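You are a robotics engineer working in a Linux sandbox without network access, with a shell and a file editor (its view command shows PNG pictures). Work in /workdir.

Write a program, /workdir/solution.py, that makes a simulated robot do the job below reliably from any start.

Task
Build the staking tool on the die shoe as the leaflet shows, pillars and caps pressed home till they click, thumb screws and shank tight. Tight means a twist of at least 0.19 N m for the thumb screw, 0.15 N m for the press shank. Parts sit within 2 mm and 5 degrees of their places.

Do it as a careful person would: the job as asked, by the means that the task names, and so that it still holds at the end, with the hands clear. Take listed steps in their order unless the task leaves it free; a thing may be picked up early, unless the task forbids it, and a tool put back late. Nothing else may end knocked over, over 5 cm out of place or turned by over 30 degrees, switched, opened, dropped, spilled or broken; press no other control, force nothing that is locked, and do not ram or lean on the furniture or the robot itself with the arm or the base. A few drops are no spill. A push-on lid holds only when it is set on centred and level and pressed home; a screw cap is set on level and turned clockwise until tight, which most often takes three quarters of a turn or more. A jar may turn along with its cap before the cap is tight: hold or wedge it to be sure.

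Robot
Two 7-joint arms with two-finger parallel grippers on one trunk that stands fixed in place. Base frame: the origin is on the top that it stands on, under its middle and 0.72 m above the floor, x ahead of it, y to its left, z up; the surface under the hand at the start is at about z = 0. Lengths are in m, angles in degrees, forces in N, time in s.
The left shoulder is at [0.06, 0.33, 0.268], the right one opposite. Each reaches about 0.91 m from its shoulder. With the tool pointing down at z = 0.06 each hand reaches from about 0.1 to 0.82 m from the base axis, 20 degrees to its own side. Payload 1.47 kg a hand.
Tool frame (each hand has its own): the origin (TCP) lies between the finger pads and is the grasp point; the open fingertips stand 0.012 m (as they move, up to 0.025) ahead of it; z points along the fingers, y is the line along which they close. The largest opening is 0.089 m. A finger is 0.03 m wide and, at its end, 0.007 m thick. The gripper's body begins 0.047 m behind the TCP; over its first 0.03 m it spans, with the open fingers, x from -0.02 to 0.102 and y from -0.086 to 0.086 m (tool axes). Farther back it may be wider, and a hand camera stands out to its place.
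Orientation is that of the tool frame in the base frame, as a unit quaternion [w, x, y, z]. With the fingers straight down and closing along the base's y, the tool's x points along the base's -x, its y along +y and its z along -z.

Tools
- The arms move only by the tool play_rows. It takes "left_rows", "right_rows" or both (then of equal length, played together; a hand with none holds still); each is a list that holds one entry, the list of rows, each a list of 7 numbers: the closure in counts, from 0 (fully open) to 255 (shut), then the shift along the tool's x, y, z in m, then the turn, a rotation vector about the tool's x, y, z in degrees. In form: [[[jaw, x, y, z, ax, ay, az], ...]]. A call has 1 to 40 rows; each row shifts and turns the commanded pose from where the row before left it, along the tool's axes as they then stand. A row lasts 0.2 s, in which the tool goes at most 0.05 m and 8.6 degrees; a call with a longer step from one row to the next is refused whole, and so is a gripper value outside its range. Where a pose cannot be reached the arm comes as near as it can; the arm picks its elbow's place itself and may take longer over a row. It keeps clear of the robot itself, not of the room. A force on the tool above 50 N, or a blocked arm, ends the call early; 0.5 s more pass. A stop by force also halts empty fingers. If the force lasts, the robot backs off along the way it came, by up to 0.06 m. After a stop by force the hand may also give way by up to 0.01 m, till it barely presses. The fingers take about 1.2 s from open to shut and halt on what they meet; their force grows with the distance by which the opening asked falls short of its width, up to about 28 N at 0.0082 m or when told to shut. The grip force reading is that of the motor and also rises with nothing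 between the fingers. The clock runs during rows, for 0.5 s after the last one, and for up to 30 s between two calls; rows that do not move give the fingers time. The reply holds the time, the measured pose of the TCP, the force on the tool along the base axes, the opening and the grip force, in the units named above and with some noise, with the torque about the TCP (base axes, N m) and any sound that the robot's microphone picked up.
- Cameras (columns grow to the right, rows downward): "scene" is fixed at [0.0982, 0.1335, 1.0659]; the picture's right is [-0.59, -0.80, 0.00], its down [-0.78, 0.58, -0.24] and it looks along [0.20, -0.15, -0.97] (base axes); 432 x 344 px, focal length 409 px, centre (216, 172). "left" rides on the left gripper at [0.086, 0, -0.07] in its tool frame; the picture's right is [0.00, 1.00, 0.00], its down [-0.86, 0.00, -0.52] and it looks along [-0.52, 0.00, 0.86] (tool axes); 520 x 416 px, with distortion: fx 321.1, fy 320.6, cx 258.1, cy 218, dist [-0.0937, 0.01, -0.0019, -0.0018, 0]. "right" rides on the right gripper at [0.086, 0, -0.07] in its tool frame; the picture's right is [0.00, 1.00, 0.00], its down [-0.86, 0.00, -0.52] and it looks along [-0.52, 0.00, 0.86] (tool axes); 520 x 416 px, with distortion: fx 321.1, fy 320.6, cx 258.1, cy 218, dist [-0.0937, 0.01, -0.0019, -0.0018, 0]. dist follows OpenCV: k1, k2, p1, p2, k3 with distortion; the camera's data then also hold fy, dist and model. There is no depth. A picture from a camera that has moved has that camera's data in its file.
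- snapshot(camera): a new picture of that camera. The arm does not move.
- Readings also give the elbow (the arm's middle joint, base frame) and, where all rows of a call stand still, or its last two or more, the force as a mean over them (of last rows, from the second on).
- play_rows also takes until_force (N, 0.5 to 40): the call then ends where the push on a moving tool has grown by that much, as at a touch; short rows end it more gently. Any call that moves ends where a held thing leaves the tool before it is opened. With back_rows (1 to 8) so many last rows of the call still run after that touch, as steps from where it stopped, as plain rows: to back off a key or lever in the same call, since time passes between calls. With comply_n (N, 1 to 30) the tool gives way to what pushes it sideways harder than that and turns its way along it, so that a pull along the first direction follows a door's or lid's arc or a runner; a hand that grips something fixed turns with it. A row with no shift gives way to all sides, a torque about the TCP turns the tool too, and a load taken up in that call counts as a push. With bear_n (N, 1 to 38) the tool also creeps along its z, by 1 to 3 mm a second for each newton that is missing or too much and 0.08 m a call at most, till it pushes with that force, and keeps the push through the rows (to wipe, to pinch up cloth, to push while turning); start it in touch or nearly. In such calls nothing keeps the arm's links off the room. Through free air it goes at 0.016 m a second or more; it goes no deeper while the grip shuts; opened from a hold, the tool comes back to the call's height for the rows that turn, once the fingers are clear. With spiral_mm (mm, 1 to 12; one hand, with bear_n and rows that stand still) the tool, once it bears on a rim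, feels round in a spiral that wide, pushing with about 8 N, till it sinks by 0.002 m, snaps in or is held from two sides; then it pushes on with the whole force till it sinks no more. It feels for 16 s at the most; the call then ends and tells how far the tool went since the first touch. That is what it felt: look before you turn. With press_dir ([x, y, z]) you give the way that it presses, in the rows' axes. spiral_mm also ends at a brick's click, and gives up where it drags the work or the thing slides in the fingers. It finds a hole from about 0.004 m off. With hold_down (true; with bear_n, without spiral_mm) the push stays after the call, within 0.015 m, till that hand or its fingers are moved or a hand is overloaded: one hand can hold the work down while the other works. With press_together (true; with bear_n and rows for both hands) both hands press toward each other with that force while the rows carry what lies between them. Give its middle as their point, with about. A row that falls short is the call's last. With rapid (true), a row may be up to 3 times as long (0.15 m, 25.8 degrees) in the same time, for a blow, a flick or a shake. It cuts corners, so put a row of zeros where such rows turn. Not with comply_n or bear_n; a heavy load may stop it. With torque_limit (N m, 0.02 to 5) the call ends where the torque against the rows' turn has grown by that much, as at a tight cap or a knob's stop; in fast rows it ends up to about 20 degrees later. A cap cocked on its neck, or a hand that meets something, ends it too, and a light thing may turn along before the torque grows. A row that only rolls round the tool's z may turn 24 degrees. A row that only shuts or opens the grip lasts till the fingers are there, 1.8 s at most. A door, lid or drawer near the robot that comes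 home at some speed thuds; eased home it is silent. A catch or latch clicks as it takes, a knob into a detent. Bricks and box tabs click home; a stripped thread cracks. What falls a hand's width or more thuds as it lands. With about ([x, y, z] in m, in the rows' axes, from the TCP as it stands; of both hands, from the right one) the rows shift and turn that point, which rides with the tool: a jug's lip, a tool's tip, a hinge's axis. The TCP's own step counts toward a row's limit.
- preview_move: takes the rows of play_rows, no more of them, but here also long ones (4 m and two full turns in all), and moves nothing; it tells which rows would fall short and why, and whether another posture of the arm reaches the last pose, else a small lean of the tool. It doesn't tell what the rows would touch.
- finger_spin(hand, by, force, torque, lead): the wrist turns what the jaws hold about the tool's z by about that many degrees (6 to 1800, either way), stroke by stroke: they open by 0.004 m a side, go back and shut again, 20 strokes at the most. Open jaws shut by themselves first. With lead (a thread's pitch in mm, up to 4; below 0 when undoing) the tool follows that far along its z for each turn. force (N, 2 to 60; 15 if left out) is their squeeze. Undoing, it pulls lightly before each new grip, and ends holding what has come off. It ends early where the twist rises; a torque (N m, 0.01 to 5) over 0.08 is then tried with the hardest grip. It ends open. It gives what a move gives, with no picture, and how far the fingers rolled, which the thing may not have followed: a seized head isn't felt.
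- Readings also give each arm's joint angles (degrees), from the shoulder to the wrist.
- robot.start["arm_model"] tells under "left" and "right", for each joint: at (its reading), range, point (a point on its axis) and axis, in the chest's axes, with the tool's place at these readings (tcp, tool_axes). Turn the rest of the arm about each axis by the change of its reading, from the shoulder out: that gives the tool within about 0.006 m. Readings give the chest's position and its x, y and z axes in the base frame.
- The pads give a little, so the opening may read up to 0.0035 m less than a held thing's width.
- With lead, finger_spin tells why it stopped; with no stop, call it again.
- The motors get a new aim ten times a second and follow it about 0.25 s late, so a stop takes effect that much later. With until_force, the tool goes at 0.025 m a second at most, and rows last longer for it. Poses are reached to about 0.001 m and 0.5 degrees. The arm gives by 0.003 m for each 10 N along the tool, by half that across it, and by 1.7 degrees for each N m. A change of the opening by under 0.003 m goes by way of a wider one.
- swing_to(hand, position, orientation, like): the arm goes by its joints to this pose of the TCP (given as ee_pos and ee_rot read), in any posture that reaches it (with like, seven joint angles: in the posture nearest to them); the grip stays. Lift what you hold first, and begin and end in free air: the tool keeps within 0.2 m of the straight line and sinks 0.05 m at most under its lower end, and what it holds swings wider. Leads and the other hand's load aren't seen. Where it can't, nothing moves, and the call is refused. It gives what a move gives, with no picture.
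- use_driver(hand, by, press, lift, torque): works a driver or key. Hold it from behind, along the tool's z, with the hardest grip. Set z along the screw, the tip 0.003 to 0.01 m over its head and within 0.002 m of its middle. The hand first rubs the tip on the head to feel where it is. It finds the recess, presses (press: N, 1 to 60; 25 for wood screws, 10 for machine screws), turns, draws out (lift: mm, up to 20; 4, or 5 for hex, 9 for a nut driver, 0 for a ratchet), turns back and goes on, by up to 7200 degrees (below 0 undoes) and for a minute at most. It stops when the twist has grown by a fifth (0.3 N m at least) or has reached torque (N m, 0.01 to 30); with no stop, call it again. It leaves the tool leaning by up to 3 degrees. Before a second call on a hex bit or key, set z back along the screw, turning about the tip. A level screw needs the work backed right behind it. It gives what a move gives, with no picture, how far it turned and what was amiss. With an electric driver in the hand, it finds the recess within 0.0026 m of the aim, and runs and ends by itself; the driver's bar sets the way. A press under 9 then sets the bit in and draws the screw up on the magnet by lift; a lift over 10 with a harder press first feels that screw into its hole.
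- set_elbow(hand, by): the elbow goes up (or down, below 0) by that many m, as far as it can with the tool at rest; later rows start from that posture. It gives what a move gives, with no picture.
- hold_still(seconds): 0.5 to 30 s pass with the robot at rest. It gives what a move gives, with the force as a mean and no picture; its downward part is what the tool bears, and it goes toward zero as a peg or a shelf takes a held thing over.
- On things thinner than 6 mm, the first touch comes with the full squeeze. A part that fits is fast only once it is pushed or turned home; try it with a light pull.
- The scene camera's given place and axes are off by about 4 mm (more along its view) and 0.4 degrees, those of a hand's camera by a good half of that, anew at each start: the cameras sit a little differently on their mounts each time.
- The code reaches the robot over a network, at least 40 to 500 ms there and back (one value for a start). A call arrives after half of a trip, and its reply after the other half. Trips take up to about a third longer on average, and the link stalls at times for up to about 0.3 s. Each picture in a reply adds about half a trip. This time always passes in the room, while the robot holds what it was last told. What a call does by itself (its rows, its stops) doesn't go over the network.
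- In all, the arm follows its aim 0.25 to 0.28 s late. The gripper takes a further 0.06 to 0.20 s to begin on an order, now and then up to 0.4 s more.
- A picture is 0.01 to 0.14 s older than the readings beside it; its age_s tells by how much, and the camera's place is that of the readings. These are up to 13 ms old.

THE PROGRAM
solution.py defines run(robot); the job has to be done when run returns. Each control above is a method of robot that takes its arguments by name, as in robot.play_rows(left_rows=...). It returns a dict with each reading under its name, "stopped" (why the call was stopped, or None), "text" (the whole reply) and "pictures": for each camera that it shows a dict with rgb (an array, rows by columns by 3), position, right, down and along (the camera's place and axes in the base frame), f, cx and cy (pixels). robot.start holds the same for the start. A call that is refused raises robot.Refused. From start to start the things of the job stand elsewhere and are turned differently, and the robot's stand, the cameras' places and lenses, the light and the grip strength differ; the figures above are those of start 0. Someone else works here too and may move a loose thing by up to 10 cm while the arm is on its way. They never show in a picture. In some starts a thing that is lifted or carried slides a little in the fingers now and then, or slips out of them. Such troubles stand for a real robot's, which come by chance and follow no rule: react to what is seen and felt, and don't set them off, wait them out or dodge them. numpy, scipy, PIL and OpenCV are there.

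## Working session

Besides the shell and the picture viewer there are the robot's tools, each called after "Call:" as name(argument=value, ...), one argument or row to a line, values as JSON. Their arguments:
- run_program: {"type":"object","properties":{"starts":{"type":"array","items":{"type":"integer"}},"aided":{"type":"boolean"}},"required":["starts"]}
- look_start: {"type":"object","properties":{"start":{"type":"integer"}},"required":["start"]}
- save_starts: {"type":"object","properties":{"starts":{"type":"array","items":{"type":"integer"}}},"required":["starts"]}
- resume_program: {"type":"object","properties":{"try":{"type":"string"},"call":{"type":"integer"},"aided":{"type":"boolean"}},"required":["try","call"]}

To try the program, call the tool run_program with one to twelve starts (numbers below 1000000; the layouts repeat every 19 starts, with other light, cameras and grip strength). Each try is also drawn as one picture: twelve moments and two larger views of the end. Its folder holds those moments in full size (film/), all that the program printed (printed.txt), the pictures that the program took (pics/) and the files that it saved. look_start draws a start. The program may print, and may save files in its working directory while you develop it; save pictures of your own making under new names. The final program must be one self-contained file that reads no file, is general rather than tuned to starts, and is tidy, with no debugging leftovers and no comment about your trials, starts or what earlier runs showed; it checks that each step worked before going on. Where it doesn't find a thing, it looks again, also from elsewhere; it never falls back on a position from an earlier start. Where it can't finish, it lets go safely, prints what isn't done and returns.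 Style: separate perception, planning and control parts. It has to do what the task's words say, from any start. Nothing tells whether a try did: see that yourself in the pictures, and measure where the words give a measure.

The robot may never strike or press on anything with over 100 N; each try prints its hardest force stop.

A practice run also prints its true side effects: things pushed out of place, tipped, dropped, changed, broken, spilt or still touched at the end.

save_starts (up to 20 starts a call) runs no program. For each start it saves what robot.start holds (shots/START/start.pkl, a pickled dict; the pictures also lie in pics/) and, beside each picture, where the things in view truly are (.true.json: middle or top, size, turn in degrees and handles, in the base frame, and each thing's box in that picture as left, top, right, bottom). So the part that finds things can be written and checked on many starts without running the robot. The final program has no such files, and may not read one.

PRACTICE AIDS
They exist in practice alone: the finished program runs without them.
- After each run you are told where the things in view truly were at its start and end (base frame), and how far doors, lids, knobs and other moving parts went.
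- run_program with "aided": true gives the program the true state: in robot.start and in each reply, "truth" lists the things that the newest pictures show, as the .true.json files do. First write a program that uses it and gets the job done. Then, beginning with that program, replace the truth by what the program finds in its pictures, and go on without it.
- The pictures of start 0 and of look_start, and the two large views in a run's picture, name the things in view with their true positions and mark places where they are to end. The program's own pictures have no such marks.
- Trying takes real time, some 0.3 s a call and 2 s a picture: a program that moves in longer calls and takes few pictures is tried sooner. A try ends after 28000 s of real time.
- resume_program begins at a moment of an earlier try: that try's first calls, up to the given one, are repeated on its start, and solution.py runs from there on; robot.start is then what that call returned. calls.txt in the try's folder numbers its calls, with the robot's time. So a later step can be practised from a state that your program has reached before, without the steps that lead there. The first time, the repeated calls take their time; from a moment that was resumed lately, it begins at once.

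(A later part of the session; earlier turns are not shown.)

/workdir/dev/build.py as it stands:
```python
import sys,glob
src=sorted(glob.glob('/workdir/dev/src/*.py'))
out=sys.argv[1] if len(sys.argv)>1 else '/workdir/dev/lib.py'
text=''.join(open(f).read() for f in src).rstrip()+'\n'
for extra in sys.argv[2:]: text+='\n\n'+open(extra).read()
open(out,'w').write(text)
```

```bash
cd /workdir && export OMP_NUM_THREADS=1 OPENBLAS_NUM_THREADS=1 && python dev/build.py solution.py && wc -l solution.py && ls -la runs/032_start168 runs/032_start108 | head -50 && cat dev/hook.py && cat dev/off.py && cat tmp/x_fault.py
```

```text
2244 solution.py
runs/032_start108:
total 1480
drwxr-xr-x   2 agent agent    4096 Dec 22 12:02 .
drwxr-xr-x 113 agent agent    4096 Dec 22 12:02 ..
-rw-r--r--   1 agent agent   12117 Jan  1  1970 calls.txt
-rw-r--r--   1 agent agent 1349762 Jan  1  1970 film.png
-rw-r--r--   1 agent agent   11476 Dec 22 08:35 out.txt
-rw-r--r--   1 agent agent     350 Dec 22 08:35 printed.txt
-rw-r--r--   1 agent agent  126213 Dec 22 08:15 solution.py

runs/032_start168:
total 1432
drwxr-xr-x   2 agent agent    4096 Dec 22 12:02 .
drwxr-xr-x 113 agent agent    4096 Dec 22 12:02 ..
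-rw-r--r--   1 agent agent   55319 Jan  1  1970 calls.txt
-rw-r--r--   1 agent agent 1192419 Jan  1  1970 film.png
-rw-r--r--   1 agent agent   70856 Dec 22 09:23 out.txt
-rw-r--r--   1 agent agent     352 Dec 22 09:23 printed.txt
-rw-r--r--   1 agent agent  126213 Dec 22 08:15 solution.py
# ---- development tracing -------------------------------------------------------------------------
import sys, pickle, time, traceback, os, resource
np.set_printoptions(precision=1, suppress=True, linewidth=200)
_J = {}


class Rec:
    def __init__(s, robot):
        s._r = robot; s.start = robot.start; s.Refused = robot.Refused; s.n = 0; s.t = 0; s.truth = []
        s._f = open('log.pkl', 'wb'); s._dump('start', {}, robot.start)

    def _dump(s, n, k, rep):
        pickle.dump((n, k, rep), s._f); s._f.flush()

    def __getattr__(s, n):
        f = getattr(s._r, n)

        def g(**k):
            try: rep = f(**k)
            except s.Refused as e: say('      REFUSED', n, e, np.array(k.get('position', 0)) * 1000, np.array(k.get('like', 0)), 'from', np.degrees(_J['job'].cell.arms[k.get('hand', 'left')].posture)); raise
            s.n += 1; s.t = rep.get('time_s', s.t); out = dict(rep)
            if n == 'snapshot':
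                s.truth = rep.get('truth', []); j = _J['job']; sc = j.scene
                out['state'] = dict(things=[(t.shape.name, t.frame.copy(), kind) for kind in ('fixtures', 'built', 'loose') for t in getattr(sc, kind)],
                                    cams={a.side: (a.camera.mount.copy(), a.camera.bias.copy()) for a in j.cell.arms.values()},
                                    clutter=np.packbits(sc.clutter.full), load=j.load and (j.load.shape.name, j.load.frame.copy()))
            if rep.get('heard'): say('      heard', rep['heard'])
            if any('out of reach' in key for key in rep): say('      OUT OF REACH', n)
            if n == 'finger_spin': say('      spin', k['by'], rep['stopped'], rep.get('fingers rolled'), 'z %.1f' % (rep[k['hand'] + '_ee_pos'][2] * 1000), 'w', rep[k['hand'] + '_opening'])
            s._dump(n, k, out); return rep
        return g


def say(*a):
    r = _J['rec']; print('[%d %.0fs c%.0f]' % (r.n, r.t, time.process_time()), *a)


def _vs(shape, frame):
    ts = [t for t in _J['rec'].truth if t['name'] == shape.name]
    if not ts: return ''
    t = min(ts, key=lambda t: np.linalg.norm(np.array(t['centre']) - origin(frame)))
    return 'est-true %s tilt %.0f/%s' % ((origin(frame) - t['centre']) * 1000, angle_between(frame[:3, 2], Z), t['tilt'])


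def _wrap(cls, name, show):
    f = getattr(cls, name)

    def g(*a, **k):
        r = f(*a, **k)
        try: text = show(r, *a, **k)
        except Exception as e: text = 'show failed %r' % e
        if text: say('   ', name, text)
        return r
    setattr(cls, name, g)


def _reach(r): return '%s c%.1f lean%.0f op%.0f q%s' % (r.side[0], r.cost, angle_between(r.frame[:3, 2], -Z), r.opening * 1000, np.degrees(r.posture).round().astype(int))
def _th(t): return '%s%s t%.0f' % (t.shape.name.split()[-1], (t.position[:3] * 1000).round().astype(int), angle_between(t.axis, Z))
_wrap(Scene, 'find_fixtures', lambda r, s, v: ' '.join(_th(t) + ' y%.1f' % np.degrees(np.arctan2(t.frame[1, 0], t.frame[0, 0])) for t in s.fixtures))
_wrap(Scene, 'calibrate', lambda r, s, v: ' '.join(_th(t) for t in s.fixtures) + str([np.r_[twist_between(np.eye(4), a.camera.mount), a.camera.bias] * np.repeat([1000, 57.3, 1000], 3) for a in _J['job'].cell.arms.values()]))
_wrap(Scene, 'take_stock', lambda r, s, v, w, reg: '%d views: ' % len(v) + ' '.join(_th(t) for t in s.loose if t.shape in w))
_wrap(Scene, 'relocate', lambda r, s, p, v: '%s moved %s %s' % (_th(p), r and round(r * 1000, 1), _vs(p.shape, p.frame)))
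_wrap(Scene, 'settle', lambda r, s, t, v, f, reach: '%s m%.2f q%.2f d%s r%.1f %s' % (t.shape.name.split()[-1], r.merit, r.quality, (origin(r.frame) - t.position) * 1000, angle_between(r.frame[:3, 2], t.axis), _vs(t.shape, r.frame)))
_wrap(Scene, 'track', lambda r, s, t, v, f: '%s q%.2f d%s r%.1f %s' % (t.shape.name.split()[-1], r.quality, (origin(r.frame) - t.position) * 1000, angle_between(r.frame[:3, 2], t.axis), _vs(t.shape, r.frame)))
_wrap(Planner, 'transfer', lambda r, s, p, b, a, *x: r and 'cost %.1f grip c%.1f tip%s drop%.1f | %s | %s' % (r.cost, r.grip.cost, transform(r.grip.tool, tip_reach(r.grip.width) * Z[None])[0][[0, 2]] * 1000, r.drop * 1000, _reach(r.pick), _reach(r.place)) or 'NONE')
_wrap(Planner, 'shove', lambda r, s, p, po: r and '%s stroke %s' % (_reach(r[0]), r[1] * 1000) or 'NONE')
_wrap(Job, 'pick', lambda r, s, p, plan: 'opening %.1f of %.1f' % (s.cell.arm.opening * 1000, plan.grip.width * 1000))
_wrap(Arm, 'push', lambda r, s, goal, *a: 'touched %s short by %.1f F%s' % (r, (s.aim[2, 3] - goal[2, 3]) * 1000, np.array(s._reading('force'))))
_wrap(Job, 'insert', lambda r, *a: 'height %.1f' % (r * 1000))
_wrap(Job, 'press', lambda r, s, p, f, *a: 'force %s ok %s height %.1f' % (f, r, (s.cell.arm.frame[2, 3] - 0.03 - tip_reach(s.cell.arm.opening) - p.bounds()[1, 2]) * 1000))
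_wrap(Job, 'measure_backing', lambda r, s: 'off %.1f' % (r * 1000))


def _resume(robot):
    """RESUME = (run, call, tasks done): the job as it stood at that call of that run"""
    run, call, done = RESUME
    log = []
    with open('/workdir/runs/%s/log.pkl' % run, 'rb') as f:
        while len(log) <= call: log.append(pickle.load(f))
    start = dict(log[0][2]); start.update({k: v for k, v in robot.start.items() if k != 'pictures'})
    start['arm_model'], start['chest position'] = log[0][2]['arm_model'], log[0][2]['chest position']
    rec = _J['rec'] = Rec(type('R', (), {'start': start, 'Refused': robot.Refused, '__getattr__': lambda s, n: getattr(robot, n)})())
    job = _J['job'] = Job(rec)
    for n, k, r in log:
        if n == 'snapshot': job.cell.arms[k['camera']].camera.balance(r['pictures'][k['camera']]['rgb']); state = r['state']; job.cell.arm = job.cell.arms[k['camera']]
    shapes = {s.name: s for s in list(PARTS) + [SHOE, RACK, LEAFLET]}
    for n, f, kind in state['things']: getattr(job.scene, kind).append(Thing(shapes[n], f.copy()))
    for side, arm in job.cell.arms.items():
        arm.camera.mount, arm.camera.bias = state['cams'][side]
        arm._jaw = 255 if start[side + '_finger_force'] > 15 else int(255 * (1 - arm.opening / FULL_OPENING))
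    full = job.scene.clutter.full
    if 'clutter' in state: full[:] = np.unpackbits(state['clutter'])[:full.size].reshape(full.shape) > 0
    if state.get('load'): job.load = Thing(shapes[state['load'][0]], state['load'][1])
    for (task, step), thing in zip([t for t in job.tasks if t[0].__name__ == 'fit'], job.scene.built): job.fitted[step] = thing
    del job.tasks[:done]
    job.explore = lambda: None
    return job


def run(robot):
    real = sys.stdout
    sys.stdout = open('out.txt', 'w', buffering=1)
    if 'RESUME' in globals(): job = _resume(robot)
    else: _J['rec'] = Rec(robot); job = _J['job'] = Job(_J['rec'])
    try:
        globals().get('experiment', lambda job: job.run())(job)
    except Exception:
        traceback.print_exc(file=sys.stdout); traceback.print_exc(limit=-2, file=real)
    say('end; rss MB', resource.getrusage(resource.RUSAGE_SELF).ru_maxrss // 1024)
    sys.stdout = real
    print('left', len(job.tasks), 'troubles', open('out.txt').read().count('Trouble'))
import sys,time,pickle; sys.path.insert(0,'/workdir/dev')
from lib import *
from tools import load,grid,save
np.set_printoptions(precision=2,suppress=True,linewidth=160)
def quat(q): return Rotation.from_quat([q[1],q[2],q[3],q[0]]).as_matrix()
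def views_of(log,cams=None,sel=None):
    st=log[0][2]; ch={s:Chain(st,s) for s in ('left','right')}
    cams=cams or {s:Camera(st['pictures'][s]) for s in ch}
    trunk=column_solids(c.shoulder for c in ch.values())+MAST_SOLIDS
    out=[]; last=st
    for i,(n,k,r) in enumerate(log):
        if 'left_ee_pos' in r or 'right_ee_pos' in r: last={**last,**r}
        if n=='snapshot' and k['camera']!='scene' and (sel is None or i in sel):
            sol=list(trunk)
            for s in ch:
                fr=shift(cams[s].bias)@pose(quat(last[s+'_ee_rot']),last[s+'_ee_pos'])
                sol+=ch[s].links(np.radians(last[s+'_joint angles']))+[Solid(b) for b in transform(fr,hand_corners(hand_boxes(last[s+'_opening'])))]
            v=View(r['pictures'][k['camera']],cams[k['camera']],sol); v.i=i; v.truth=r.get('truth',[]); v.last=last; v.side=k['camera']; v.state=r.get('state'); out.append(v)
    return out,cams
SHAPES={s.name:s for s in list(PARTS)+[SHOE,RACK,LEAFLET]}
def cams_at(log,i):
    st=log[0][2]; cams={s:Camera(st['pictures'][s]) for s in ('left','right')}
    for n,k,r in log[:i]:
        if n=='snapshot': cams[k['camera']].balance(r['pictures'][k['camera']]['rgb'])
    state=[r['state'] for n,k,r in log[:i+1] if 'state' in r][-1]
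    for s in cams: cams[s].mount,cams[s].bias=state['cams'][s]
    return cams
def scene_of(state):
    sc=Scene(lambda:0)
    for n,f,kind in state['things']: getattr(sc,kind).append(Thing(SHAPES[n],f.copy()))
    return sc
def overlay(v,things,scale=1,col=(255,0,255),shade=False):
    im=cv2.resize(v.image,None,fx=scale,fy=scale,interpolation=cv2.INTER_CUBIC)
    if shade:
        m=cv2.resize(((v.expected==MOTLEY)|(v.depth<0)).astype(np.uint8),im.shape[1::-1],interpolation=cv2.INTER_NEAREST)>0
        im[m]=(im[m]*0.7+np.array([60,0,60])).astype(np.uint8)
    for t in things:
        spun,_,seen=t.shape.face(t.frame[None],origin(v.frame))
        P=transform(spun[0],t.shape.edges.points)[seen[0]]
        uv,d=v.project(P)
        for (a,b),z in zip((uv+0.5)*scale-0.5,d):
            if z>0.03 and 0<=a<im.shape[1]-1 and 0<=b<im.shape[0]-1: im[int(round(b)),int(round(a))]=col
    return im
def crop(v,things,centre,half=0.04,out=260,**k):
    uv,d=v.project(np.array([centre])); h=half*FOCAL/d[0]; s=out/(2*h)
    M=np.array([[s,0,out/2-s*uv[0,0]],[0,s,out/2-s*uv[0,1]]])
    im=cv2.warpAffine(v.image,M,(out,out),flags=cv2.INTER_CUBIC)
    for t in things:
        spun,_,seen=t.shape.face(t.frame[None],origin(v.frame))
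        q,_=v.project(transform(spun[0],t.shape.edges.points)[seen[0]])
        for a,b in q@M[:,:2].T+M[:,2]:
            if 0<=a<out-1 and 0<=b<out-1: im[int(round(b)),int(round(a))]=(255,0,255)
    return im
def alltruth(log,name):
    return np.array(sorted({tuple(t['centre'])+(t['tilt'],t['yaw']) for n,k,r in log for t in r.get('truth',[]) if t['name']==name})).reshape(-1,5)
def replay(run,i):
    """scene, planner and readings as of the last snapshot at or before call i"""
    log=load(f'runs/{run}'); st=log[0][2]; last=dict(st)
    for n,k,r in log[:i+1]: last.update(r)
    sc=scene_of(last['state'])
    if 'clutter' in last['state']: sc.clutter.full=np.unpackbits(last['state']['clutter'])[:sc.clutter.full.size].reshape(sc.clutter.full.shape)>0
    return log,sc,Planner({k:Chain(st,k) for k in ('left','right')},sc),last
def reach_of(last,side): return Reach(0,side,pose(quat(last[side+'_ee_rot']),last[side+'_ee_pos']),np.radians(last[side+'_joint angles']),last[side+'_opening'])
def th(t): return '%s%s t%.0f'%(t.shape.name.split()[-1],(t.position*1000).round().astype(int),angle_between(t.axis,Z))
def rshow(r): return r and '%s c%.1f lean%.0f op%.0f q%s'%(r.side[0],r.cost,angle_between(r.frame[:3,2],-Z),r.opening*1000,np.degrees(r.posture).round().astype(int))
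def pshow(r): return r and 'cost %.1f grip c%.1f tip%s w%.0f drop%.1f | %s | %s'%(r.cost,r.grip.cost,(transform(r.grip.tool,tip_reach(r.grip.width)*Z[None])[0][[0,2]]*1000).round(1),r.grip.width*1000,r.drop*1000,rshow(r.pick),rshow(r.place))
def first(s):
    st,last=pickle.load(open('/workdir/tmp/first.pkl','rb'))[s]; sc=scene_of(last['state'])
    if 'clutter' in last['state']: sc.clutter.full=np.unpackbits(last['state']['clutter'])[:sc.clutter.full.size].reshape(sc.clutter.full.shape)>0
    return sc,Planner({k:Chain(st,k) for k in ('left','right')},sc),last
def _take(job, step):
    for _ in range(5):
        try:
            part = job.locate(step.shape)
            plan = job.planner.transfer(part, job.berth(step), 'left')
            job.pick(part, plan)
            return plan
        except Mishap as m: job.recover(m, step.shape)


def _spill(job, step, axis, degrees, height):
    """takes the part, turns it about one of its axes over the open mat and lets it fall"""
    P, shape = job.planner, step.shape
    part = job.locate(shape)
    for berth in P.free_berths(shape, turn(axis, degrees), np.array([0.35, 0, 0])):
        berth = berth._replace(frame=shift(height * Z) @ berth.frame, leeway=0)
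        if axis is Y:
            plan = P.transfer(part, berth, 'left')
        else:
            plan = P.transfer(part, berth._replace(frame=shift(origin(berth.frame) + 0.05 * Z)), 'left')
        if plan: break
    job.pick(part, plan)
    job.carry(plan.place, plan.place.frame @ inverse(plan.grip.tool), 0)
    arm = job.cell.arm
    if axis is X:
        held = arm.aim @ job.load.frame
        for sign in (1, -1):
            goal = held @ turn(X, sign * degrees) @ inverse(job.load.frame)
            if arm.can_move(goal): arm.move(goal); break
    arm.set_opening(0.08); job.load = None
    arm.rise(0.05)
    job.search(shape, origin(arm.frame))
    say('TRUE', [t for t in _J['rec'].truth if t['name'] == shape.name])


def _drop_on_tool(job, step, offset, height):
    plan = _take(job, step)
    seat = shift(-plan.drop * Z) @ plan.place.frame @ inverse(plan.grip.tool)
    job.carry(plan.place, shift(offset) @ seat, height)
    job.cell.arm.set_opening(job.cell.arm.opening + 0.02)
    job.cell.link.call('hold_still', seconds=2)
    job.recover(Dropped('injected'), step.shape)
    say('TRUE', [t for t in _J['rec'].truth if t['name'] == step.shape.name])


def _do(job, count):
    for task, step in job.tasks[:count]:
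        task(step); job.tasks.pop(0); print('Done', step.shape.name)


def experiment(job):
    n = int(os.getcwd().rstrip('/').split('start')[-1].split('/')[0]) // 19
    job.explore(); job.clear_shoe()
    anvil, backing = LOWER_STEPS[2], Step(BACKING, 0, foot=20, entry=24, deck=20)
    if n == 2: _spill(job, anvil, Y, 140, 0.05); job.fit(anvil)
    if n == 3: _spill(job, backing, Y, 140, 0.05); job.fit(backing)
    if n == 4: _spill(job, anvil, X, 70, 0.0); job.fit(anvil)
    if n == 5: _do(job, 9); _drop_on_tool(job, LOWER_STEPS[9], np.array([0.012, 0.01, 0]), 0.07); _do(job, 2)
    if n == 6: _do(job, 2); _drop_on_tool(job, anvil, np.array([0.008, 0.012, 0]), 0.07); _do(job, 2)
    if n == 7: _do(job, 7); _drop_on_tool(job, LOWER_STEPS[7], np.array([0.005, 0.04, 0]), 0.11); _do(job, 3)
    if n == 8: _do(job, 12); _drop_on_tool(job, LOWER_STEPS[12], np.array([0.008, 0.012, 0]), 0.06); _do(job, 2)
    say('finished', n)
```

```bash
cd /workdir && ls -la runs/*/log.pkl 2>/dev/null | awk '{print $5,$9}' | head -40; ls tmp | head -150 | tr '\n' ' '; du -sh tmp shots runs; cat dev/tools.py; cat dev/show.sh; free -m; nproc
```

```text
16347722 runs/004_start0/log.pkl
14939153 runs/005_start0/log.pkl
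16635391 runs/007_start1/log.pkl
16635288 runs/007_start16/log.pkl
16635214 runs/007_start2/log.pkl
15979907 runs/007_start3/log.pkl
16635727 runs/007_start5/log.pkl
16635493 runs/007_start6/log.pkl
32439885 runs/008_start0/log.pkl
30382601 runs/008_start16/log.pkl
31095659 runs/008_start2/log.pkl
28392583 runs/008_start5/log.pkl
29775218 runs/008_start6/log.pkl
2677672 runs/009_start2/log.pkl
2675853 runs/009_start3/log.pkl
3051651 runs/010_start1/log.pkl
3062524 runs/010_start2/log.pkl
3059757 runs/010_start3/log.pkl
2344323 runs/010_start4/log.pkl
2344485 runs/010_start5/log.pkl
20903501 runs/011_start0/log.pkl
24417014 runs/011_start1/log.pkl
21084474 runs/011_start17/log.pkl
21069148 runs/011_start5/log.pkl
20874394 runs/012_start0/log.pkl
20877983 runs/012_start1/log.pkl
20907010 runs/012_start17/log.pkl
27467019 runs/012_start2/log.pkl
20877957 runs/012_start5/log.pkl
20873990 runs/012_start6/log.pkl
20930717 runs/013_start17/log.pkl
1806857 runs/015_start12/log.pkl
1806741 runs/015_start2/log.pkl
1749996 runs/018_start17/log.pkl
3971691 runs/019_start17/log.pkl
9853942 runs/020_start17/log.pkl
16447776 runs/021_start17/log.pkl
1770277 runs/023_start14/log.pkl
32163975 runs/023_start17/log.pkl
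1838234 runs/024_start16/log.pkl
D.py a.png a.py a1.py a10.py a11.py a12.py a13.py a14.py a2.py a3.py a4.py a5.py a6.py a7.py a8.py a9.py all.txt b1.png b1.py b2.py b3.py b4.py b5.py b6.py b7.py b8.py ba.py c1.py c10.py c11.py c12.py c13.py c14.py c2.py c3.py c4.py c5.py c6.py c7.py c8.py c9.py calls.py col.py drops.py e1.py e2.py e3.py e4.py e5.py e6.py e7.py e8.py f.py first.pkl first.py k.py m.png m1.png m16.png m2.png m3.png m5.png m6.png m_left.png m_right.png m_scene.png mech.py mk.py mos.py near.py o1.txt o2.txt o5.txt p1.py p2.py p2a.txt p2b.txt pr1.py pr2.py pr3.py pr4.py pr5.py reach.py ref1.pkl ref16.pkl ref2.pkl ref3.pkl ref5.pkl ref6.pkl solution_023.py solution_027.py solution_029.py solution_031.py src_before_ctx6 src_before_ctx7 src_before_ctx8 src_ctx9_a summ.py t1.py things1.pkl things16.pkl things2.pkl things3.pkl things5.pkl things6.pkl x.png x_fault.py x_hard.py x_park.py x_probe.py x_prof.py 38M	tmp
46M	shots
1019M	runs
import pickle, numpy as np, cv2, json, glob, os
def load(path):
    out=[]
    with open(path if path.endswith('.pkl') else path+'/log.pkl','rb') as f:
        while True:
            try: out.append(pickle.load(f))
            except EOFError: break
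    return out
def pics(log):
    return [(i,c,p) for i,(n,k,r) in enumerate(log) for c,p in r.get('pictures',{}).items()]
def proj(p,X):
    R=np.array([p['right'],p['down'],p['along']]); c=(np.asarray(X)-p['position'])@R.T
    x=c[...,0]/c[...,2]; y=c[...,1]/c[...,2]
    k1,k2,p1,p2,_=p.get('dist',np.zeros(5)); r=x*x+y*y; g=1+k1*r+k2*r*r
    return np.stack([p['f']*(x*g+2*p1*x*y+p2*(r+2*x*x))+p['cx'],p.get('fy',p['f'])*(y*g+p1*(r+2*y*y)+2*p2*x*y)+p['cy']],-1)
def ortho(p,c,z,w,h,res,yaw=0):
    a=np.radians(yaw); ex=np.array([np.cos(a),np.sin(a),0]); ey=np.array([-np.sin(a),np.cos(a),0])
    u,v=np.meshgrid(np.arange(-w/2,w/2,res),np.arange(-h/2,h/2,res))
    X=np.array([c[0],c[1],z])-u[...,None]*ey-v[...,None]*ex
    q=proj(p,X).astype(np.float32)
    return cv2.remap(p['rgb'],q[...,0],q[...,1],cv2.INTER_CUBIC)
def save(path,rgb): cv2.imwrite(path,np.ascontiguousarray(rgb[:,:,::-1]))
def grid(ims,cols):
    ims=list(ims)
    h=max(i.shape[0] for i in ims); w=max(i.shape[1] for i in ims)
    ims=[cv2.copyMakeBorder(i,0,h-i.shape[0],0,w-i.shape[1],0) for i in ims]
    while len(ims)%cols: ims.append(ims[0]*0)
    return np.vstack([np.hstack(ims[r:r+cols]) for r in range(0,len(ims),cols)])
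def plane(p,o,eu,ev,ur,vr,res,gridmm=10,gain=1.0):
    """Picture p seen on the plane o+u*eu+v*ev (v up), with a grid."""
    u,v=np.meshgrid(np.arange(ur[0],ur[1],res),np.arange(vr[1],vr[0],-res))
    X=np.array(o)+u[...,None]*np.array(eu)+v[...,None]*np.array(ev)
    q=proj(p,X).astype(np.float32)
    im=cv2.remap(p['rgb'],q[...,0],q[...,1],cv2.INTER_CUBIC)
    im=(255*(im/255.)**(1/gain)).astype(np.uint8)
    ov=im.copy()
    if gridmm:
        for a in range(int(np.ceil(ur[0]*1000/gridmm))*gridmm,int(ur[1]*1000)+1,gridmm):
            x=int(round((a/1000-ur[0])/res)); cv2.line(ov,(x,0),(x,9999),(255,0,0) if a==0 else (255,255,0),1)
            if a%(2*gridmm)==0: cv2.putText(im,str(a),(x+1,10),0,0.35,(255,0,255),1); cv2.putText(ov,str(a),(x+1,10),0,0.35,(255,0,255),1)
        for a in range(int(np.ceil(vr[0]*1000/gridmm))*gridmm,int(vr[1]*1000)+1,gridmm):
            y=int(round((vr[1]-a/1000)/res)); cv2.line(ov,(0,y),(9999,y),(255,0,0) if a==0 else (255,255,0),1)
            if a%(2*gridmm)==0: cv2.putText(im,str(a),(1,y-1),0,0.35,(255,0,255),1); cv2.putText(ov,str(a),(1,y-1),0,0.35,(255,0,255),1)
    return cv2.addWeighted(im,0.72,ov,0.28,0)
def corr(p,m):
    from scipy.spatial.transform import Rotation as Rot
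    m=np.array(m)*np.array([1e-3]*3+[np.pi/180]*3)
    R=np.array([p['right'],p['down'],p['along']]).T
    R2=R@Rot.from_rotvec(m[3:6]).as_matrix()
    q=dict(p); q['position']=p['position']+R@m[:3]; q['right'],q['down'],q['along']=R2.T
    return q
M0={'left':[1.488,3.228,2.4,0.042,0.053,0.705],'right':[-1.979,1.816,0.346,-0.001,0.075,0.714]}
#!/bin/bash
# show.sh run [from] [to]
uniq -c runs/$1/out.txt | sed -E 's/^ *1 //' | sed -n "${2:-1},${3:-9999}p" | sed -E 's/ +/ /g; s/\[ /[/g; s/ c[0-9]+\]/]/; s/est-true/e/; s/tilt 0\/0//' | if [ -z "$Q" ]; then sed -E 's/ q\[[^]]*\]//g'; else cat; fi | cut -c1-${W:-170}
               total        used        free      shared  buff/cache   available
Mem:            3984         348        3048          13         814        3636
Swap:              0           0           0
2
```

```bash
cd /workdir && cat dev/src/30_plan.py
```

```text
# ==================================================================================================
# Planning: grips
# ==================================================================================================

PAD_FRICTION = 12.0
ALL_AROUND = np.arange(0, 360, 15)
ROLLS = np.add.outer([0, 180], [0, -5, 5, -10, 10, -18, 18, -30, 30]).ravel()

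# Where a part is to go: its frame, the turns about the vertical that are as good, the height of the
# surface around it, from how far above it may be let go, and whether it has to be held along its axis.
Berth = namedtuple("Berth", "frame yaws deck leeway axial")

# A way to hold a part: the tool in the part's frame, the part's width there, which of its twin frames
# it takes in the berth, how far above that the fingers are clear of the deck, and the length in touch.
Grip = namedtuple("Grip", "cost tool width twin drop extent")


def shortage(value, enough):
    """A cost that is 0 while the value is enough, and 1 where it is down to nothing."""
    return np.maximum(1 - value / enough, 0) ** 2


def pinch_frames(part):
    """The part's frame, spun in each way that leaves it alike and its y axis about level. Most level first."""
    if isinstance(part.shape, Block):
        frames = part.frame @ part.shape.twins[:2]
    else:
        level = np.degrees(np.arctan2(part.frame[2, 1], part.frame[2, 0])) if abs(part.axis[2]) < 0.9999 else 0
        frames = part.frame @ turn(Z, level + (ALL_AROUND if abs(part.axis[2]) > 0.9 else ROLLS))
    return frames[np.abs(frames[:, 2, 1]) < 0.55]


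def grips_at_lean(shape, lying, berth, lean):
    """Grips with the tool turned this far from the part's axis, for the part lying in the given frame."""
    turned = turn(Y, lean) @ DOWN
    twin = min(shape.twins, key=lambda twin: (berth.frame @ twin @ turned)[2, 2].round(3))
    stands = np.array([lying, berth.frame @ twin])
    leans = np.degrees(np.arccos(np.clip(-(stands @ turned)[:, 2, 2], -1, 1)))
    if leans.max() > 95 or (berth.axial and leans[1] > 1):
        return []
    axes = turned[np.ix_([0, 2], [0, 2])]
    flank, halves = shape.flank[:, :2] @ axes, shape.flank[:, 2]
    offsets = [0] if berth.axial else np.arange(-30, 31, 2) * MM
    depths = np.arange(max(flank[:, 1].min(), -45 * MM), min(flank[:, 1].max(), 20 * MM) + 8 * MM, 0.7 * MM)
    tips = np.array(list(itertools.product(offsets, depths)))
    corners = np.array([[tips[:, 0] + side * 15 * MM, 0 * tips[:, 0], tips[:, 1]] for side in (-1, 1)]).swapaxes(1, 2)
    floors = lying[2, 3] - shape.depth_below(lying), berth.deck
    spare = [transform(stand @ turned, corners)[..., 2].min(axis=0) - floor for stand, floor in zip(stands, floors)]
    drops = np.maximum(2.5 * MM - spare[1], 0)
    keep = (spare[0] > 0.4 * MM) & (drops <= berth.leeway + MM)
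    tips, spare, drops = tips[keep], spare[0][keep], np.minimum(drops[keep], berth.leeway)

    behind = tips[:, 1:] - flank[:, 1]
    inside = np.minimum(PAD_HALF_WIDTH - np.abs(flank[:, 0] - tips[:, :1]), np.minimum(behind, PAD_LENGTH - behind))
    widest = ((inside > -2 * MM) * halves).max(axis=1, initial=0)
    touch = (inside > 0) & (halves > widest[:, None] - 0.6 * MM)
    shares = touch / np.maximum(touch.sum(axis=1, keepdims=True), 1)
    centres, bite = shares @ flank, (inside * touch).max(axis=1, initial=0)
    extent = np.sqrt(12 * np.maximum(shares @ (flank ** 2).sum(axis=1) - (centres ** 2).sum(axis=1), 1e-12))
    levels = (stands @ turned)[:, 2, [2, 0]] * [1, -1]
    lever = np.abs((shape.balance @ axes - centres) @ levels.T).max(axis=1)
    strain = shape.weight * lever / (PAD_FRICTION * extent / 4)
    costs = (((leans / 50) ** 2).sum() + 0.7 * (leans[1] > 1) + 4 * shortage(extent, 14 * MM) + 3 * shortage(bite, 10 * MM) + 4 * strain ** 2
             + 0.5 * ((centres[:, 0] - tips[:, 0]) / PAD_HALF_WIDTH) ** 2 + 0.4 * shortage(spare, 4 * MM)
             + drops / 0.02 + 0.4 * (drops > 0) + (tips[:, 1] - flank[:, 1].min()) / 0.1)
    costs[(extent < 4 * MM) | (bite < 1.5 * MM) | (strain > 0.8)] = np.inf
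    order = np.argsort(costs)[:np.isfinite(costs).sum()]
    order = order[np.unique(np.round(tips[order] / (8 * MM, 5 * MM)), axis=0, return_index=True)[1]]
    return [Grip(costs[k], turned @ shift([tips[k, 0], 0, tips[k, 1] - tip_reach(2 * widest[k])]), 2 * widest[k],
                 twin, drops[k], extent[k]) for k in order]


def blindness(shape, berth, grip):
    """A cost for a part that swivels easily in a grip, and would do so along the camera's line of sight."""
    eye = origin(berth.frame @ grip.twin @ grip.tool @ CAMERA_IN_TOOL)
    steepness = unit(eye - origin(berth.frame) + shape.size[2] / 2 * Z)[2] ** 2
    return 0.1 * shape.size[2] / grip.extent * (1 - steepness) / (steepness + 0.1)


def grips(shape, lying, berth):
    """The grips that suit both where a part lies and its berth, best first."""
    found = [grip for lean in range(-180, 180, 15) for grip in grips_at_lean(shape, lying, berth, lean)]
    if abs(lying[2, 2]) < 0.99:
        found += [grip._replace(tool=grip.tool @ turn(Z, 180)) for grip in found]
    if berth.deck:
        found = [grip._replace(cost=grip.cost + blindness(shape, berth, grip)) for grip in found]
    return (grip for grip in sorted(found, key=lambda grip: grip.cost)
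            if gaps(grip.tool[None], hand_boxes(grip.width)[3:], shape.cloud)[0] > 5 * MM)


# ==================================================================================================
# Planning: poses and paths
# ==================================================================================================

FAR = 0.03
BOX_MARGINS = np.array([0, 1, 2, 5, 5, 5, 6, 6])[:, None, None] * np.array([[-MM], [MM]])
FINGER_GAPS = {7 * MM: 0, 4 * MM: 0.5, 2 * MM: 1.5}
HAND_HEIGHT, LOAD_HEIGHT = 0.11, 0.075
BLIND_HEIGHT, BLIND_REACH = 0.32, 0.56
AWKWARD = 4

# A parked arm points outward, with its upper arm twisted so that the shoulder's bulge does so too.
PARKED, READY = np.radians([(-160, 22, 100, 84, -22, 86, -76), (0, -23, 0, 125, 0, 78, -30)])

STROKES = np.vstack([ring(length, 0, len(ALL_AROUND)) for length in (0.05, 0.1, 0.15)])
SHOVING_TURNS = np.array([turn(X, roll) @ turn(Y, pitch) @ turn(Z, yaw) @ DOWN for roll, pitch, yaw
                          in itertools.product((0, -25, 25, -40, 40), (0, -15, 15, -30, 30), (0, 180))])
SHUT_FINGERS = np.vstack([Solid(corners).cloud(5 * MM) for corners in hand_corners(hand_boxes(0)[:3])])

Reach = namedtuple("Reach", "cost side frame posture opening")
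Transfer = namedtuple("Transfer", "cost pick place grip drop")


def gaps(frames, boxes, points):
    """For each frame, how far the points stay from the boxes and their mirror images, up to FAR."""
    extremes = transform(frames, hand_corners(boxes).reshape(-1, 3)).reshape(-1, 3)
    points = points[((points > extremes.min(axis=0) - FAR) & (points < extremes.max(axis=0) + FAR)).all(axis=1)]
    x, y, z = np.moveaxis(np.float32((points - origin(frames)[:, None]) @ frames[:, :3, :3]), 2, 0).copy()
    y = np.abs(y)
    least = np.full(len(frames), FAR)
    for (x0, y0, z0), (x1, y1, z1) in np.float32(boxes):
        beyond = functools.reduce(np.maximum, (x0 - x, x - x1, y0 - y, y - y1, z0 - z, z - z1))
        least = np.minimum(least, beyond.min(axis=1, initial=FAR))
    return least


def lowest(frames, boxes):
    return transform(frames, hand_corners(boxes).reshape(-1, 3))[..., 2].min(axis=-1)


def worst_past_start(costs):
    """The highest of the costs along a path, which may begin in a spot that is too tight."""
    tight = np.isfinite(costs[:8]).argmax()
    return costs[tight:].max() + 0.2 * tight


def shoving_frames(points, stroke):
    """Frames from which the flat of the shut fingers, led along the stroke, catches these points; and their costs."""
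    lane = shift(points.mean(axis=0)) @ turn(Z, np.degrees(np.arctan2(-stroke[0], stroke[1])))
    points, fingers = transform(inverse(lane), points), transform(SHOVING_TURNS, SHUT_FINGERS)
    heights = points[:, 2].min() + 2 * MM - fingers[..., 2].min(axis=1)
    fronts = np.where(fingers[..., 2] + heights[:, None] < points[:, 2].max(), fingers[..., 1], -1).max(axis=1)
    starts = np.c_[-tip_reach(0) * SHOVING_TURNS[:, 0, 2], points[:, 1].min() - 4 * MM - fronts, heights]
    offsets = np.arange(-30, 31, 2)[:, None] * MM
    frames = shift(starts + offsets[..., None] * X) @ SHOVING_TURNS
    rear = points[points[:, 1] < points[:, 1].min() + max(8 * MM, np.ptp(points[:, 1]) / 4)]
    local, way = (rear - origin(frames)[..., None, :]) @ frames[..., :3, :3], frames[..., 1:2, :3]
    met = local - way * (local[..., 1:2] / way[..., 1:2] - 7 * MM / np.abs(way[..., 1:2]))
    bites = np.minimum(PAD_HALF_WIDTH - np.abs(met[..., 0]), tip_reach(0) - met[..., 2]).max(axis=-1)
    costs = 6 * shortage(bites, 8 * MM) + np.abs(offsets) / 0.015 + 2 * (1 + SHOVING_TURNS[:, 2, 2])
    return lane @ frames[bites > 1.5 * MM], costs[bites > 1.5 * MM]


class Surroundings:
    """What there is to keep clear of: firm things, loose parts, clutter, the table and the wall."""

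    def __init__(self, scene, trunk, without=None):
        def cloud(things):
            return np.vstack([np.zeros((0, 3))] + [thing.cloud() for thing in things if thing is not without])

        self.firm = np.vstack([trunk, cloud(scene.fixtures + scene.built)])
        self.loose, self.clutter = cloud(scene.loose), scene.clutter.cloud()
        if without is not None:
            self.clutter = self.clutter[cKDTree(without.cloud()).query(self.clutter)[0] > 6 * MM]
        self.tree = cKDTree(np.vstack([self.firm[self.firm[:, 2] < COLUMN_HEIGHT], self.loose]))
        self.wall = next((leaflet.bounds()[1, 0] for leaflet in scene.all_of(LEAFLET)), BLIND_REACH)

    def points(self):
        return np.vstack([self.firm, self.loose, self.clutter])

    def hand_costs(self, frames, boxes, enough):
        """The cost of having the hand at each frame, which is nil where it has enough room."""
        corners = transform(frames, hand_corners(boxes).reshape(-1, 3))
        costs = np.full(len(frames), np.inf)
        inside = np.flatnonzero((corners[..., 2] > 0.2 * MM).all(axis=1) & (corners[..., 0] < self.wall).all(axis=1))
        if len(inside):
            firm, loose, clutter = (gaps(frames[inside], boxes, points) for points in (self.firm, self.loose, self.clutter))
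            costs[inside] = (2 * shortage(firm, enough) + 3 * shortage(loose, enough) + 2 * shortage(clutter, enough)
                             + np.where(firm < 0.3 * MM, np.inf, 0) + 4 * (loose < 0))
        return costs


class Planner:
    """Chooses arms, poses and paths."""

    def __init__(self, chains, scene):
        self.chains, self.scene = chains, scene
        shoulders = [chain.shoulder for chain in chains.values()]
        self.trunk, self.guarded = (np.vstack([solid.cloud(7 * MM) for solid in columns(shoulders) + MAST_SOLIDS])
                                    for columns in (column_solids, guard_solids))
        self.parks, self.readies = ({side: Reach(0, side, chain.forward(posture)[0], posture, FULL_OPENING)
                                     for side, chain in chains.items()} for posture in (PARKED, READY))
        self.other_arms = {side: cKDTree(self._parked_axis(other)) for side, other in itertools.permutations(chains)}
        self.failed = []

    def _parked_axis(self, side):
        """Points along the middle of a parked arm, from the table on."""
        spine = self.chains[side].spine(self.parks[side].posture)
        return np.linspace(np.vstack([spine[0] * [1, 1, 0], spine[:-1]]), spine, 12).reshape(-1, 3)

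    def _arm_costs(self, side, postures, surroundings):
        """The cost of each posture for coming near a joint's limit, full stretch, the robot itself or the room."""
        chain, other = self.chains[side], self.other_arms[side]
        slack = np.degrees(np.minimum(postures - chain.limits[:, 0], chain.limits[:, 1] - postures))
        spine, tools = chain.spine(postures), chain.forward(postures)[0]
        eye = origin(tools @ CAMERA_IN_TOOL)
        points = np.linspace(spine[:, :-1], spine[:, 1:], 7)
        upper_arm, points = points[:, :, 0], points[:, :, 1:]
        distances = [surroundings.tree.query(points, distance_upper_bound=0.12)[0], points[..., 2], surroundings.wall - points[..., 0]]
        room = np.min([(np.min(distances, axis=(0, 1)) - chain.LINK_RADII[1:]).min(axis=1),
                       (other.query(points)[0].min(axis=0) - [0.17, 0.145, 0.14]).min(axis=1),
                       other.query(eye)[0] - 0.125, np.linalg.norm(upper_arm - eye, axis=2).min(axis=0) - 0.11], axis=0)
        costs = (2 * shortage(slack, 25).sum(axis=1) + shortage(np.abs(postures[:, 5]), 0.35) + 3 * shortage(room, 0.05)
                 + 4 * shortage(postures[:, 3] - chain.STRAIGHT_ELBOW, 0.8) + 4 * shortage(chain.FOLDED_ELBOW - postures[:, 3], 0.35)
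                 + 0.05 * (postures[:, [2, 4, 6]] ** 2).sum(axis=1) + 0.3 * np.maximum(postures[:, 1], 0) ** 2)
        return np.where((slack.min(axis=1) < 3) | (room < 3 * MM), np.inf, costs)

    def _best_reach(self, side, frames, costs, openings, surroundings, start=None):
        """The cheapest of these frames for an arm, with its way from a start posture counted, if any."""
        keep = np.argsort(costs)[:min(np.isfinite(costs).sum(), 48)]
        if not len(keep):
            return Reach(np.inf, side, None, None, None)
        chain = self.chains[side]
        postures, solved = chain.solve(frames[keep], chain.upright(frames[keep]))
        frames, costs = frames[keep], costs[keep] + np.where(solved, self._arm_costs(side, postures, surroundings), np.inf)
        if start is not None:
            costs += 0.15 * np.abs(postures - start).max(axis=1)
        for failed in self.failed:
            if failed.side == side:
                alike = np.abs(frames - failed.frame)[:, :3] < [0.3, 0.3, 0.3, 0.03]
                costs += 3 * alike.all(axis=(1, 2)) + alike[..., 3].all(axis=1)
        best = costs.argmin()
        return Reach(costs[best], side, frames[best], postures[best], openings[keep[best]])

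    @staticmethod
    def _finger_costs(frames, width, surroundings):
        """The cost of standing at each frame with the fingers open about this width, and that opening."""
        costs, openings = np.full(len(frames), np.inf), np.zeros(len(frames))
        for gap, penalty in FINGER_GAPS.items():
            if costs.min() > penalty + 0.3:
                boxes = hand_boxes(width + 2 * gap) + BOX_MARGINS
                boxes[0, 0, 1], boxes[0, 1, 2] = width / 2, tip_reach(width)
                trial = penalty + surroundings.hand_costs(frames, boxes, 6 * MM)
                costs, openings = np.minimum(trial, costs), np.where(trial < costs, width + 2 * gap, openings)
        return costs, openings

    def _places(self, berth, grip, width, surroundings):
        """The tool's frames for letting go in the berth, their costs and openings, and their heights above it."""
        drops = np.unique(np.minimum(grip.drop + np.array([0, 5, 10]) * MM, berth.leeway))
        yaws, drops = np.array(list(itertools.product(berth.yaws, drops))).T
        frames = shift(origin(berth.frame) + np.outer(drops, Z)) @ turn(Z, yaws) @ pose(berth.frame[:3, :3]) @ grip.twin @ grip.tool
        costs, openings = self._finger_costs(frames, width, surroundings)
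        return frames, costs + (drops - grip.drop) / 0.01, openings

    def transfer(self, part, berth, active):
        """The best way to take a part to a berth, or None. The arm that is active is slightly preferred."""
        surroundings, pinches = Surroundings(self.scene, self.guarded, without=part), pinch_frames(part)
        best = Transfer(np.inf, None, None, None, None)
        for grip in itertools.islice(grips(part.shape, pinches[0], berth), 200) if len(pinches) else ():
            if grip.cost + 0.8 > best.cost:
                break
            self.scene.keep_alive()
            picks = pinches @ grip.tool
            costs, openings = self._finger_costs(picks, part.shape.size[1], surroundings)
            costs += 4 * picks[:, 2, 1] ** 2
            if grip.cost + costs.min() + 0.3 > best.cost or np.isinf(costs.min()):
                continue
            places = self._places(berth, grip, part.shape.size[1], surroundings)
            for side in self.chains:
                pick = self._best_reach(side, picks, costs, openings, surroundings)
                if grip.cost + pick.cost + places[1].min() < best.cost:
                    place = self._best_reach(side, *places, surroundings, start=pick.posture)
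                    cost = grip.cost + pick.cost + place.cost + 0.2 * (side != active)
                    if cost < best.cost and self.route(pick, place, Thing(part.shape, inverse(grip.tool))):
                        drop = (place.frame @ inverse(grip.tool))[2, 3] - berth.frame[2, 3]
                        best = Transfer(cost, pick, place, grip, drop)
        return best if best.pick else None

    def free_berths(self, shape, rest, near):
        """Berths on the open mat for a shape at this rest, the roomiest and nearest first."""
        obstacles, grid = Surroundings(self.scene, self.guarded).points(), Grid([(0.24, -0.5), (0.48, 0.5)], 0.02)
        spots = grid.points(np.argwhere(np.ones(grid.size)), 0)
        room = cKDTree(obstacles[:, :2]).query(spots[:, :2])[0]
        costs = 6 * shortage(room, 0.08 + shape.size[0] / 2) + np.linalg.norm(spots[:, :2] - near[:2], axis=1)
        for _ in range(3):
            spot = spots[costs.argmin()]
            costs[np.linalg.norm(spots - spot, axis=1) < 0.1] = np.inf
            yield Berth(shift(spot + shape.depth_below(rest) * Z) @ rest, ALL_AROUND, 0, 10 * MM, False)

    def restaging(self, part, active):
        """A transfer of a part to the open mat, upright unless that is much harder, or None."""
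        ranked = []
        for number, rest in enumerate(part.shape.staging_rests()):
            berths = itertools.islice(self.free_berths(part.shape, rest, part.position), 2)
            if plan := next(filter(None, (self.transfer(part, berth, active) for berth in berths)), None):
                ranked.append((plan.cost + 6 * number, plan))
        return min(ranked, key=lambda pair: pair[0])[1] if ranked else None

    def shove(self, part, postures):
        """A reach beside a part, and the stroke from there by which shut fingers push it into the open; or None."""
        surroundings, points = Surroundings(self.scene, self.guarded, without=part), part.cloud()
        obstacles = Surroundings(self.scene, self.trunk, without=part).points()
        tree = cKDTree(obstacles[obstacles[:, 2] > points[:, 2].min() + 2 * MM])
        strokes, core = STROKES @ self.scene.all_of(SHOE)[0].frame[:3, :3].T, (points[::4] + part.position) / 2
        passing = tree.query(core + np.multiply.outer(np.linspace(0.1, 1, 12), strokes)[:, :, None])[0].min(axis=(0, 2))
        room = tree.query(part.position + strokes + np.outer([0, 0.07], Z)[:, None])[0]
        ranks = (0.5 * shortage(passing, 0.01) + 2 * shortage(room, 0.1).sum(axis=0) + 2 * np.linalg.norm(strokes, axis=1)
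                 + 6 * shortage(part.position[0] + strokes[:, 0], 0.2))
        ranks[passing < min(3 * MM, tree.query(core)[0].min() - MM)] = np.inf
        boxes, best, least = hand_boxes(0) + BOX_MARGINS, None, np.inf
        for rank, stroke in sorted(zip(ranks, strokes), key=lambda pair: pair[0]):
            if rank + 0.5 >= least:
                break
            self.scene.keep_alive()
            frames, costs = shoving_frames(points, stroke)
            crowding = np.zeros(len(costs))
            for share in (0, 1, 0.3, 0.6):
                keep = costs + crowding < min(2 * AWKWARD, least - rank)
                frames, costs = frames[keep], costs[keep]
                crowding = np.maximum(crowding[keep], surroundings.hand_costs(shift(share * stroke) @ frames, boxes, 4 * MM))
            reach = self._either_arm(frames, costs + crowding, 0, surroundings, postures)
            if reach and rank + reach.cost < least:
                best, least = (reach, stroke), rank + reach.cost
        return best

    def put_down(self, load, side, near):
        """A reach for letting go of the load on the open mat, upright if the grip allows, or None."""
        surroundings, width = Surroundings(self.scene, self.guarded), np.ptp(load.bounds()[:, 1])
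        for rest in load.shape.staging_rests():
            for berth, twin in itertools.product(self.free_berths(load.shape, rest, near), load.shape.twins):
                grip = Grip(0, inverse(load.frame), None, twin, 0, None)
                reach = self._best_reach(side, *self._places(berth, grip, width, surroundings), surroundings)
                if np.isfinite(reach.cost):
                    return reach
        return None

    def above(self, thing, reach, opening, postures):
        """A reach straight down onto a thing, with the fingertips this far below its top."""
        surroundings = Surroundings(self.scene, self.guarded, without=thing)
        height = thing.bounds()[1, 2] - reach + tip_reach(opening)
        frames = shift([*thing.position[:2], height]) @ turn(Z, ALL_AROUND) @ DOWN
        costs = surroundings.hand_costs(frames, hand_boxes(opening) + BOX_MARGINS, 6 * MM)
        return self._either_arm(frames, costs, opening, surroundings, postures)

    def _either_arm(self, frames, costs, opening, surroundings, postures):
        reaches = [self._best_reach(side, frames, costs, np.full(len(frames), opening), surroundings, posture)
                   for side, posture in postures.items()]
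        best = min(reaches, key=lambda reach: reach.cost)
        return best if np.isfinite(best.cost) else None

    def view(self, point, distance, tilt, postures, seen_from=()):
        """A reach from which a camera looks at a point, about this far from the vertical, or None.

        postures holds the arms that may be used. Directions from which it was seen already are avoided.
        """
        surroundings = Surroundings(self.scene, self.guarded)
        yaws, leans, distances = np.array(list(itertools.product(
            ALL_AROUND[::2], (-15, 0, 15, 31, 46), (distance, distance + 0.07)))).T
        cameras = shift(point) @ turn(Z, yaws) @ turn(Y, -leans) @ DOWN @ pose(CAMERA_IN_TOOL[:3, :3]) @ shift(np.outer(-distances, Z))
        frames, sights = cameras @ inverse(CAMERA_IN_TOOL), -cameras[:, :3, 2]
        boxes = hand_boxes(FULL_OPENING) + BOX_MARGINS
        rays = point + np.multiply.outer(np.arange(0.04, distance, 0.008), sights)
        hidden = (surroundings.tree.query(rays, distance_upper_bound=0.012)[0] < 0.012).any(axis=0)
        costs = (((np.degrees(np.arccos(sights[:, 2].clip(-1, 1))) - tilt) / 20) ** 2 + 12 * (distances - distance) + 3 * hidden
                 + sum(3 * shortage(np.linalg.norm(sights - unit(eye - point), axis=1), 0.9) for eye in seen_from))
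        costs[lowest(frames, boxes) < HAND_HEIGHT - 0.01] = np.inf
        costs += surroundings.hand_costs(frames, boxes, 0.02)
        return self._either_arm(frames, costs, FULL_OPENING, surroundings, postures)

    def route(self, start, goal, load=None):
        """Reaches through which to swing from above one pose to above another, or None.

        load is the thing in the hand, placed in the tool's frame.
        """
        surroundings = Surroundings(self.scene, self.guarded)
        direct = self._leg(start, goal, load, surroundings)
        if direct:
            return direct
        out = self._leg(start, self.readies[start.side]._replace(opening=min(start.opening, goal.opening)), load, surroundings)
        onward = out and self._leg(out[-1], goal, load, surroundings)
        return onward and out + onward

    def escape(self, start, goal, load):
        """A route for an arm that is hemmed in, or None. It leaves the first swing, high up, to the robot."""
        onward = self.route(self.readies[start.side]._replace(opening=start.opening), goal, load)
        return onward and [start._replace(frame=shift(max(0.25 - start.frame[2, 3], 0) * Z) @ start.frame), *onward]

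    def _leg(self, start, goal, load, surroundings):
        """The best way that keeps close to a straight swing by the joints."""
        chain = self.chains[start.side]
        boxes = hand_boxes(min(start.opening, goal.opening)) + BOX_MARGINS
        floor = BLIND_HEIGHT if not self.scene.fixtures else LOAD_HEIGHT if load else HAND_HEIGHT
        if load:
            boxes = np.concatenate([boxes, [load.bounds()]])
        hops = np.ceil((np.abs(goal.posture - start.posture) / np.radians([50] * 6 + [130])).max())
        best, least = None, np.inf
        for rise, tuck in sorted(itertools.product(np.arange(0, 0.26, 0.025), (0, 0.08, 0.16)), key=sum):
            if 8 * (rise + tuck) >= least:
                break
            keys = np.linspace(start.posture, goal.posture, 1 + int(max(hops, 3 if tuck else 1)))
            frames = chain.forward(keys)[0]
            frames[0], frames[-1] = start.frame, goal.frame
            frames[1:-1, :2, 3] -= tuck * unit(frames[1:-1, :2, 3] - chain.shoulder[:2])
            frames[:, 2, 3] += np.maximum(floor + rise - lowest(frames, boxes), 0)
            keys, solved = chain.solve(frames, keys)
            path = np.concatenate([np.linspace(a, b, 2 + int(np.abs(b - a).max() / 0.05)) for a, b in zip(keys, keys[1:])])
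            tools = chain.forward(path)[0]
            if not solved.all() or lowest(tools, boxes).min() < floor - 0.015:
                continue
            cost = (8 * (rise + tuck) + 4 * worst_past_start(surroundings.hand_costs(tools, boxes, 0.018))
                    + 0.3 * worst_past_start(self._arm_costs(start.side, path, surroundings)))
            if cost < least:
                best, least = [goal._replace(frame=frame, posture=key) for frame, key in zip(frames, keys)], cost
        return best
```

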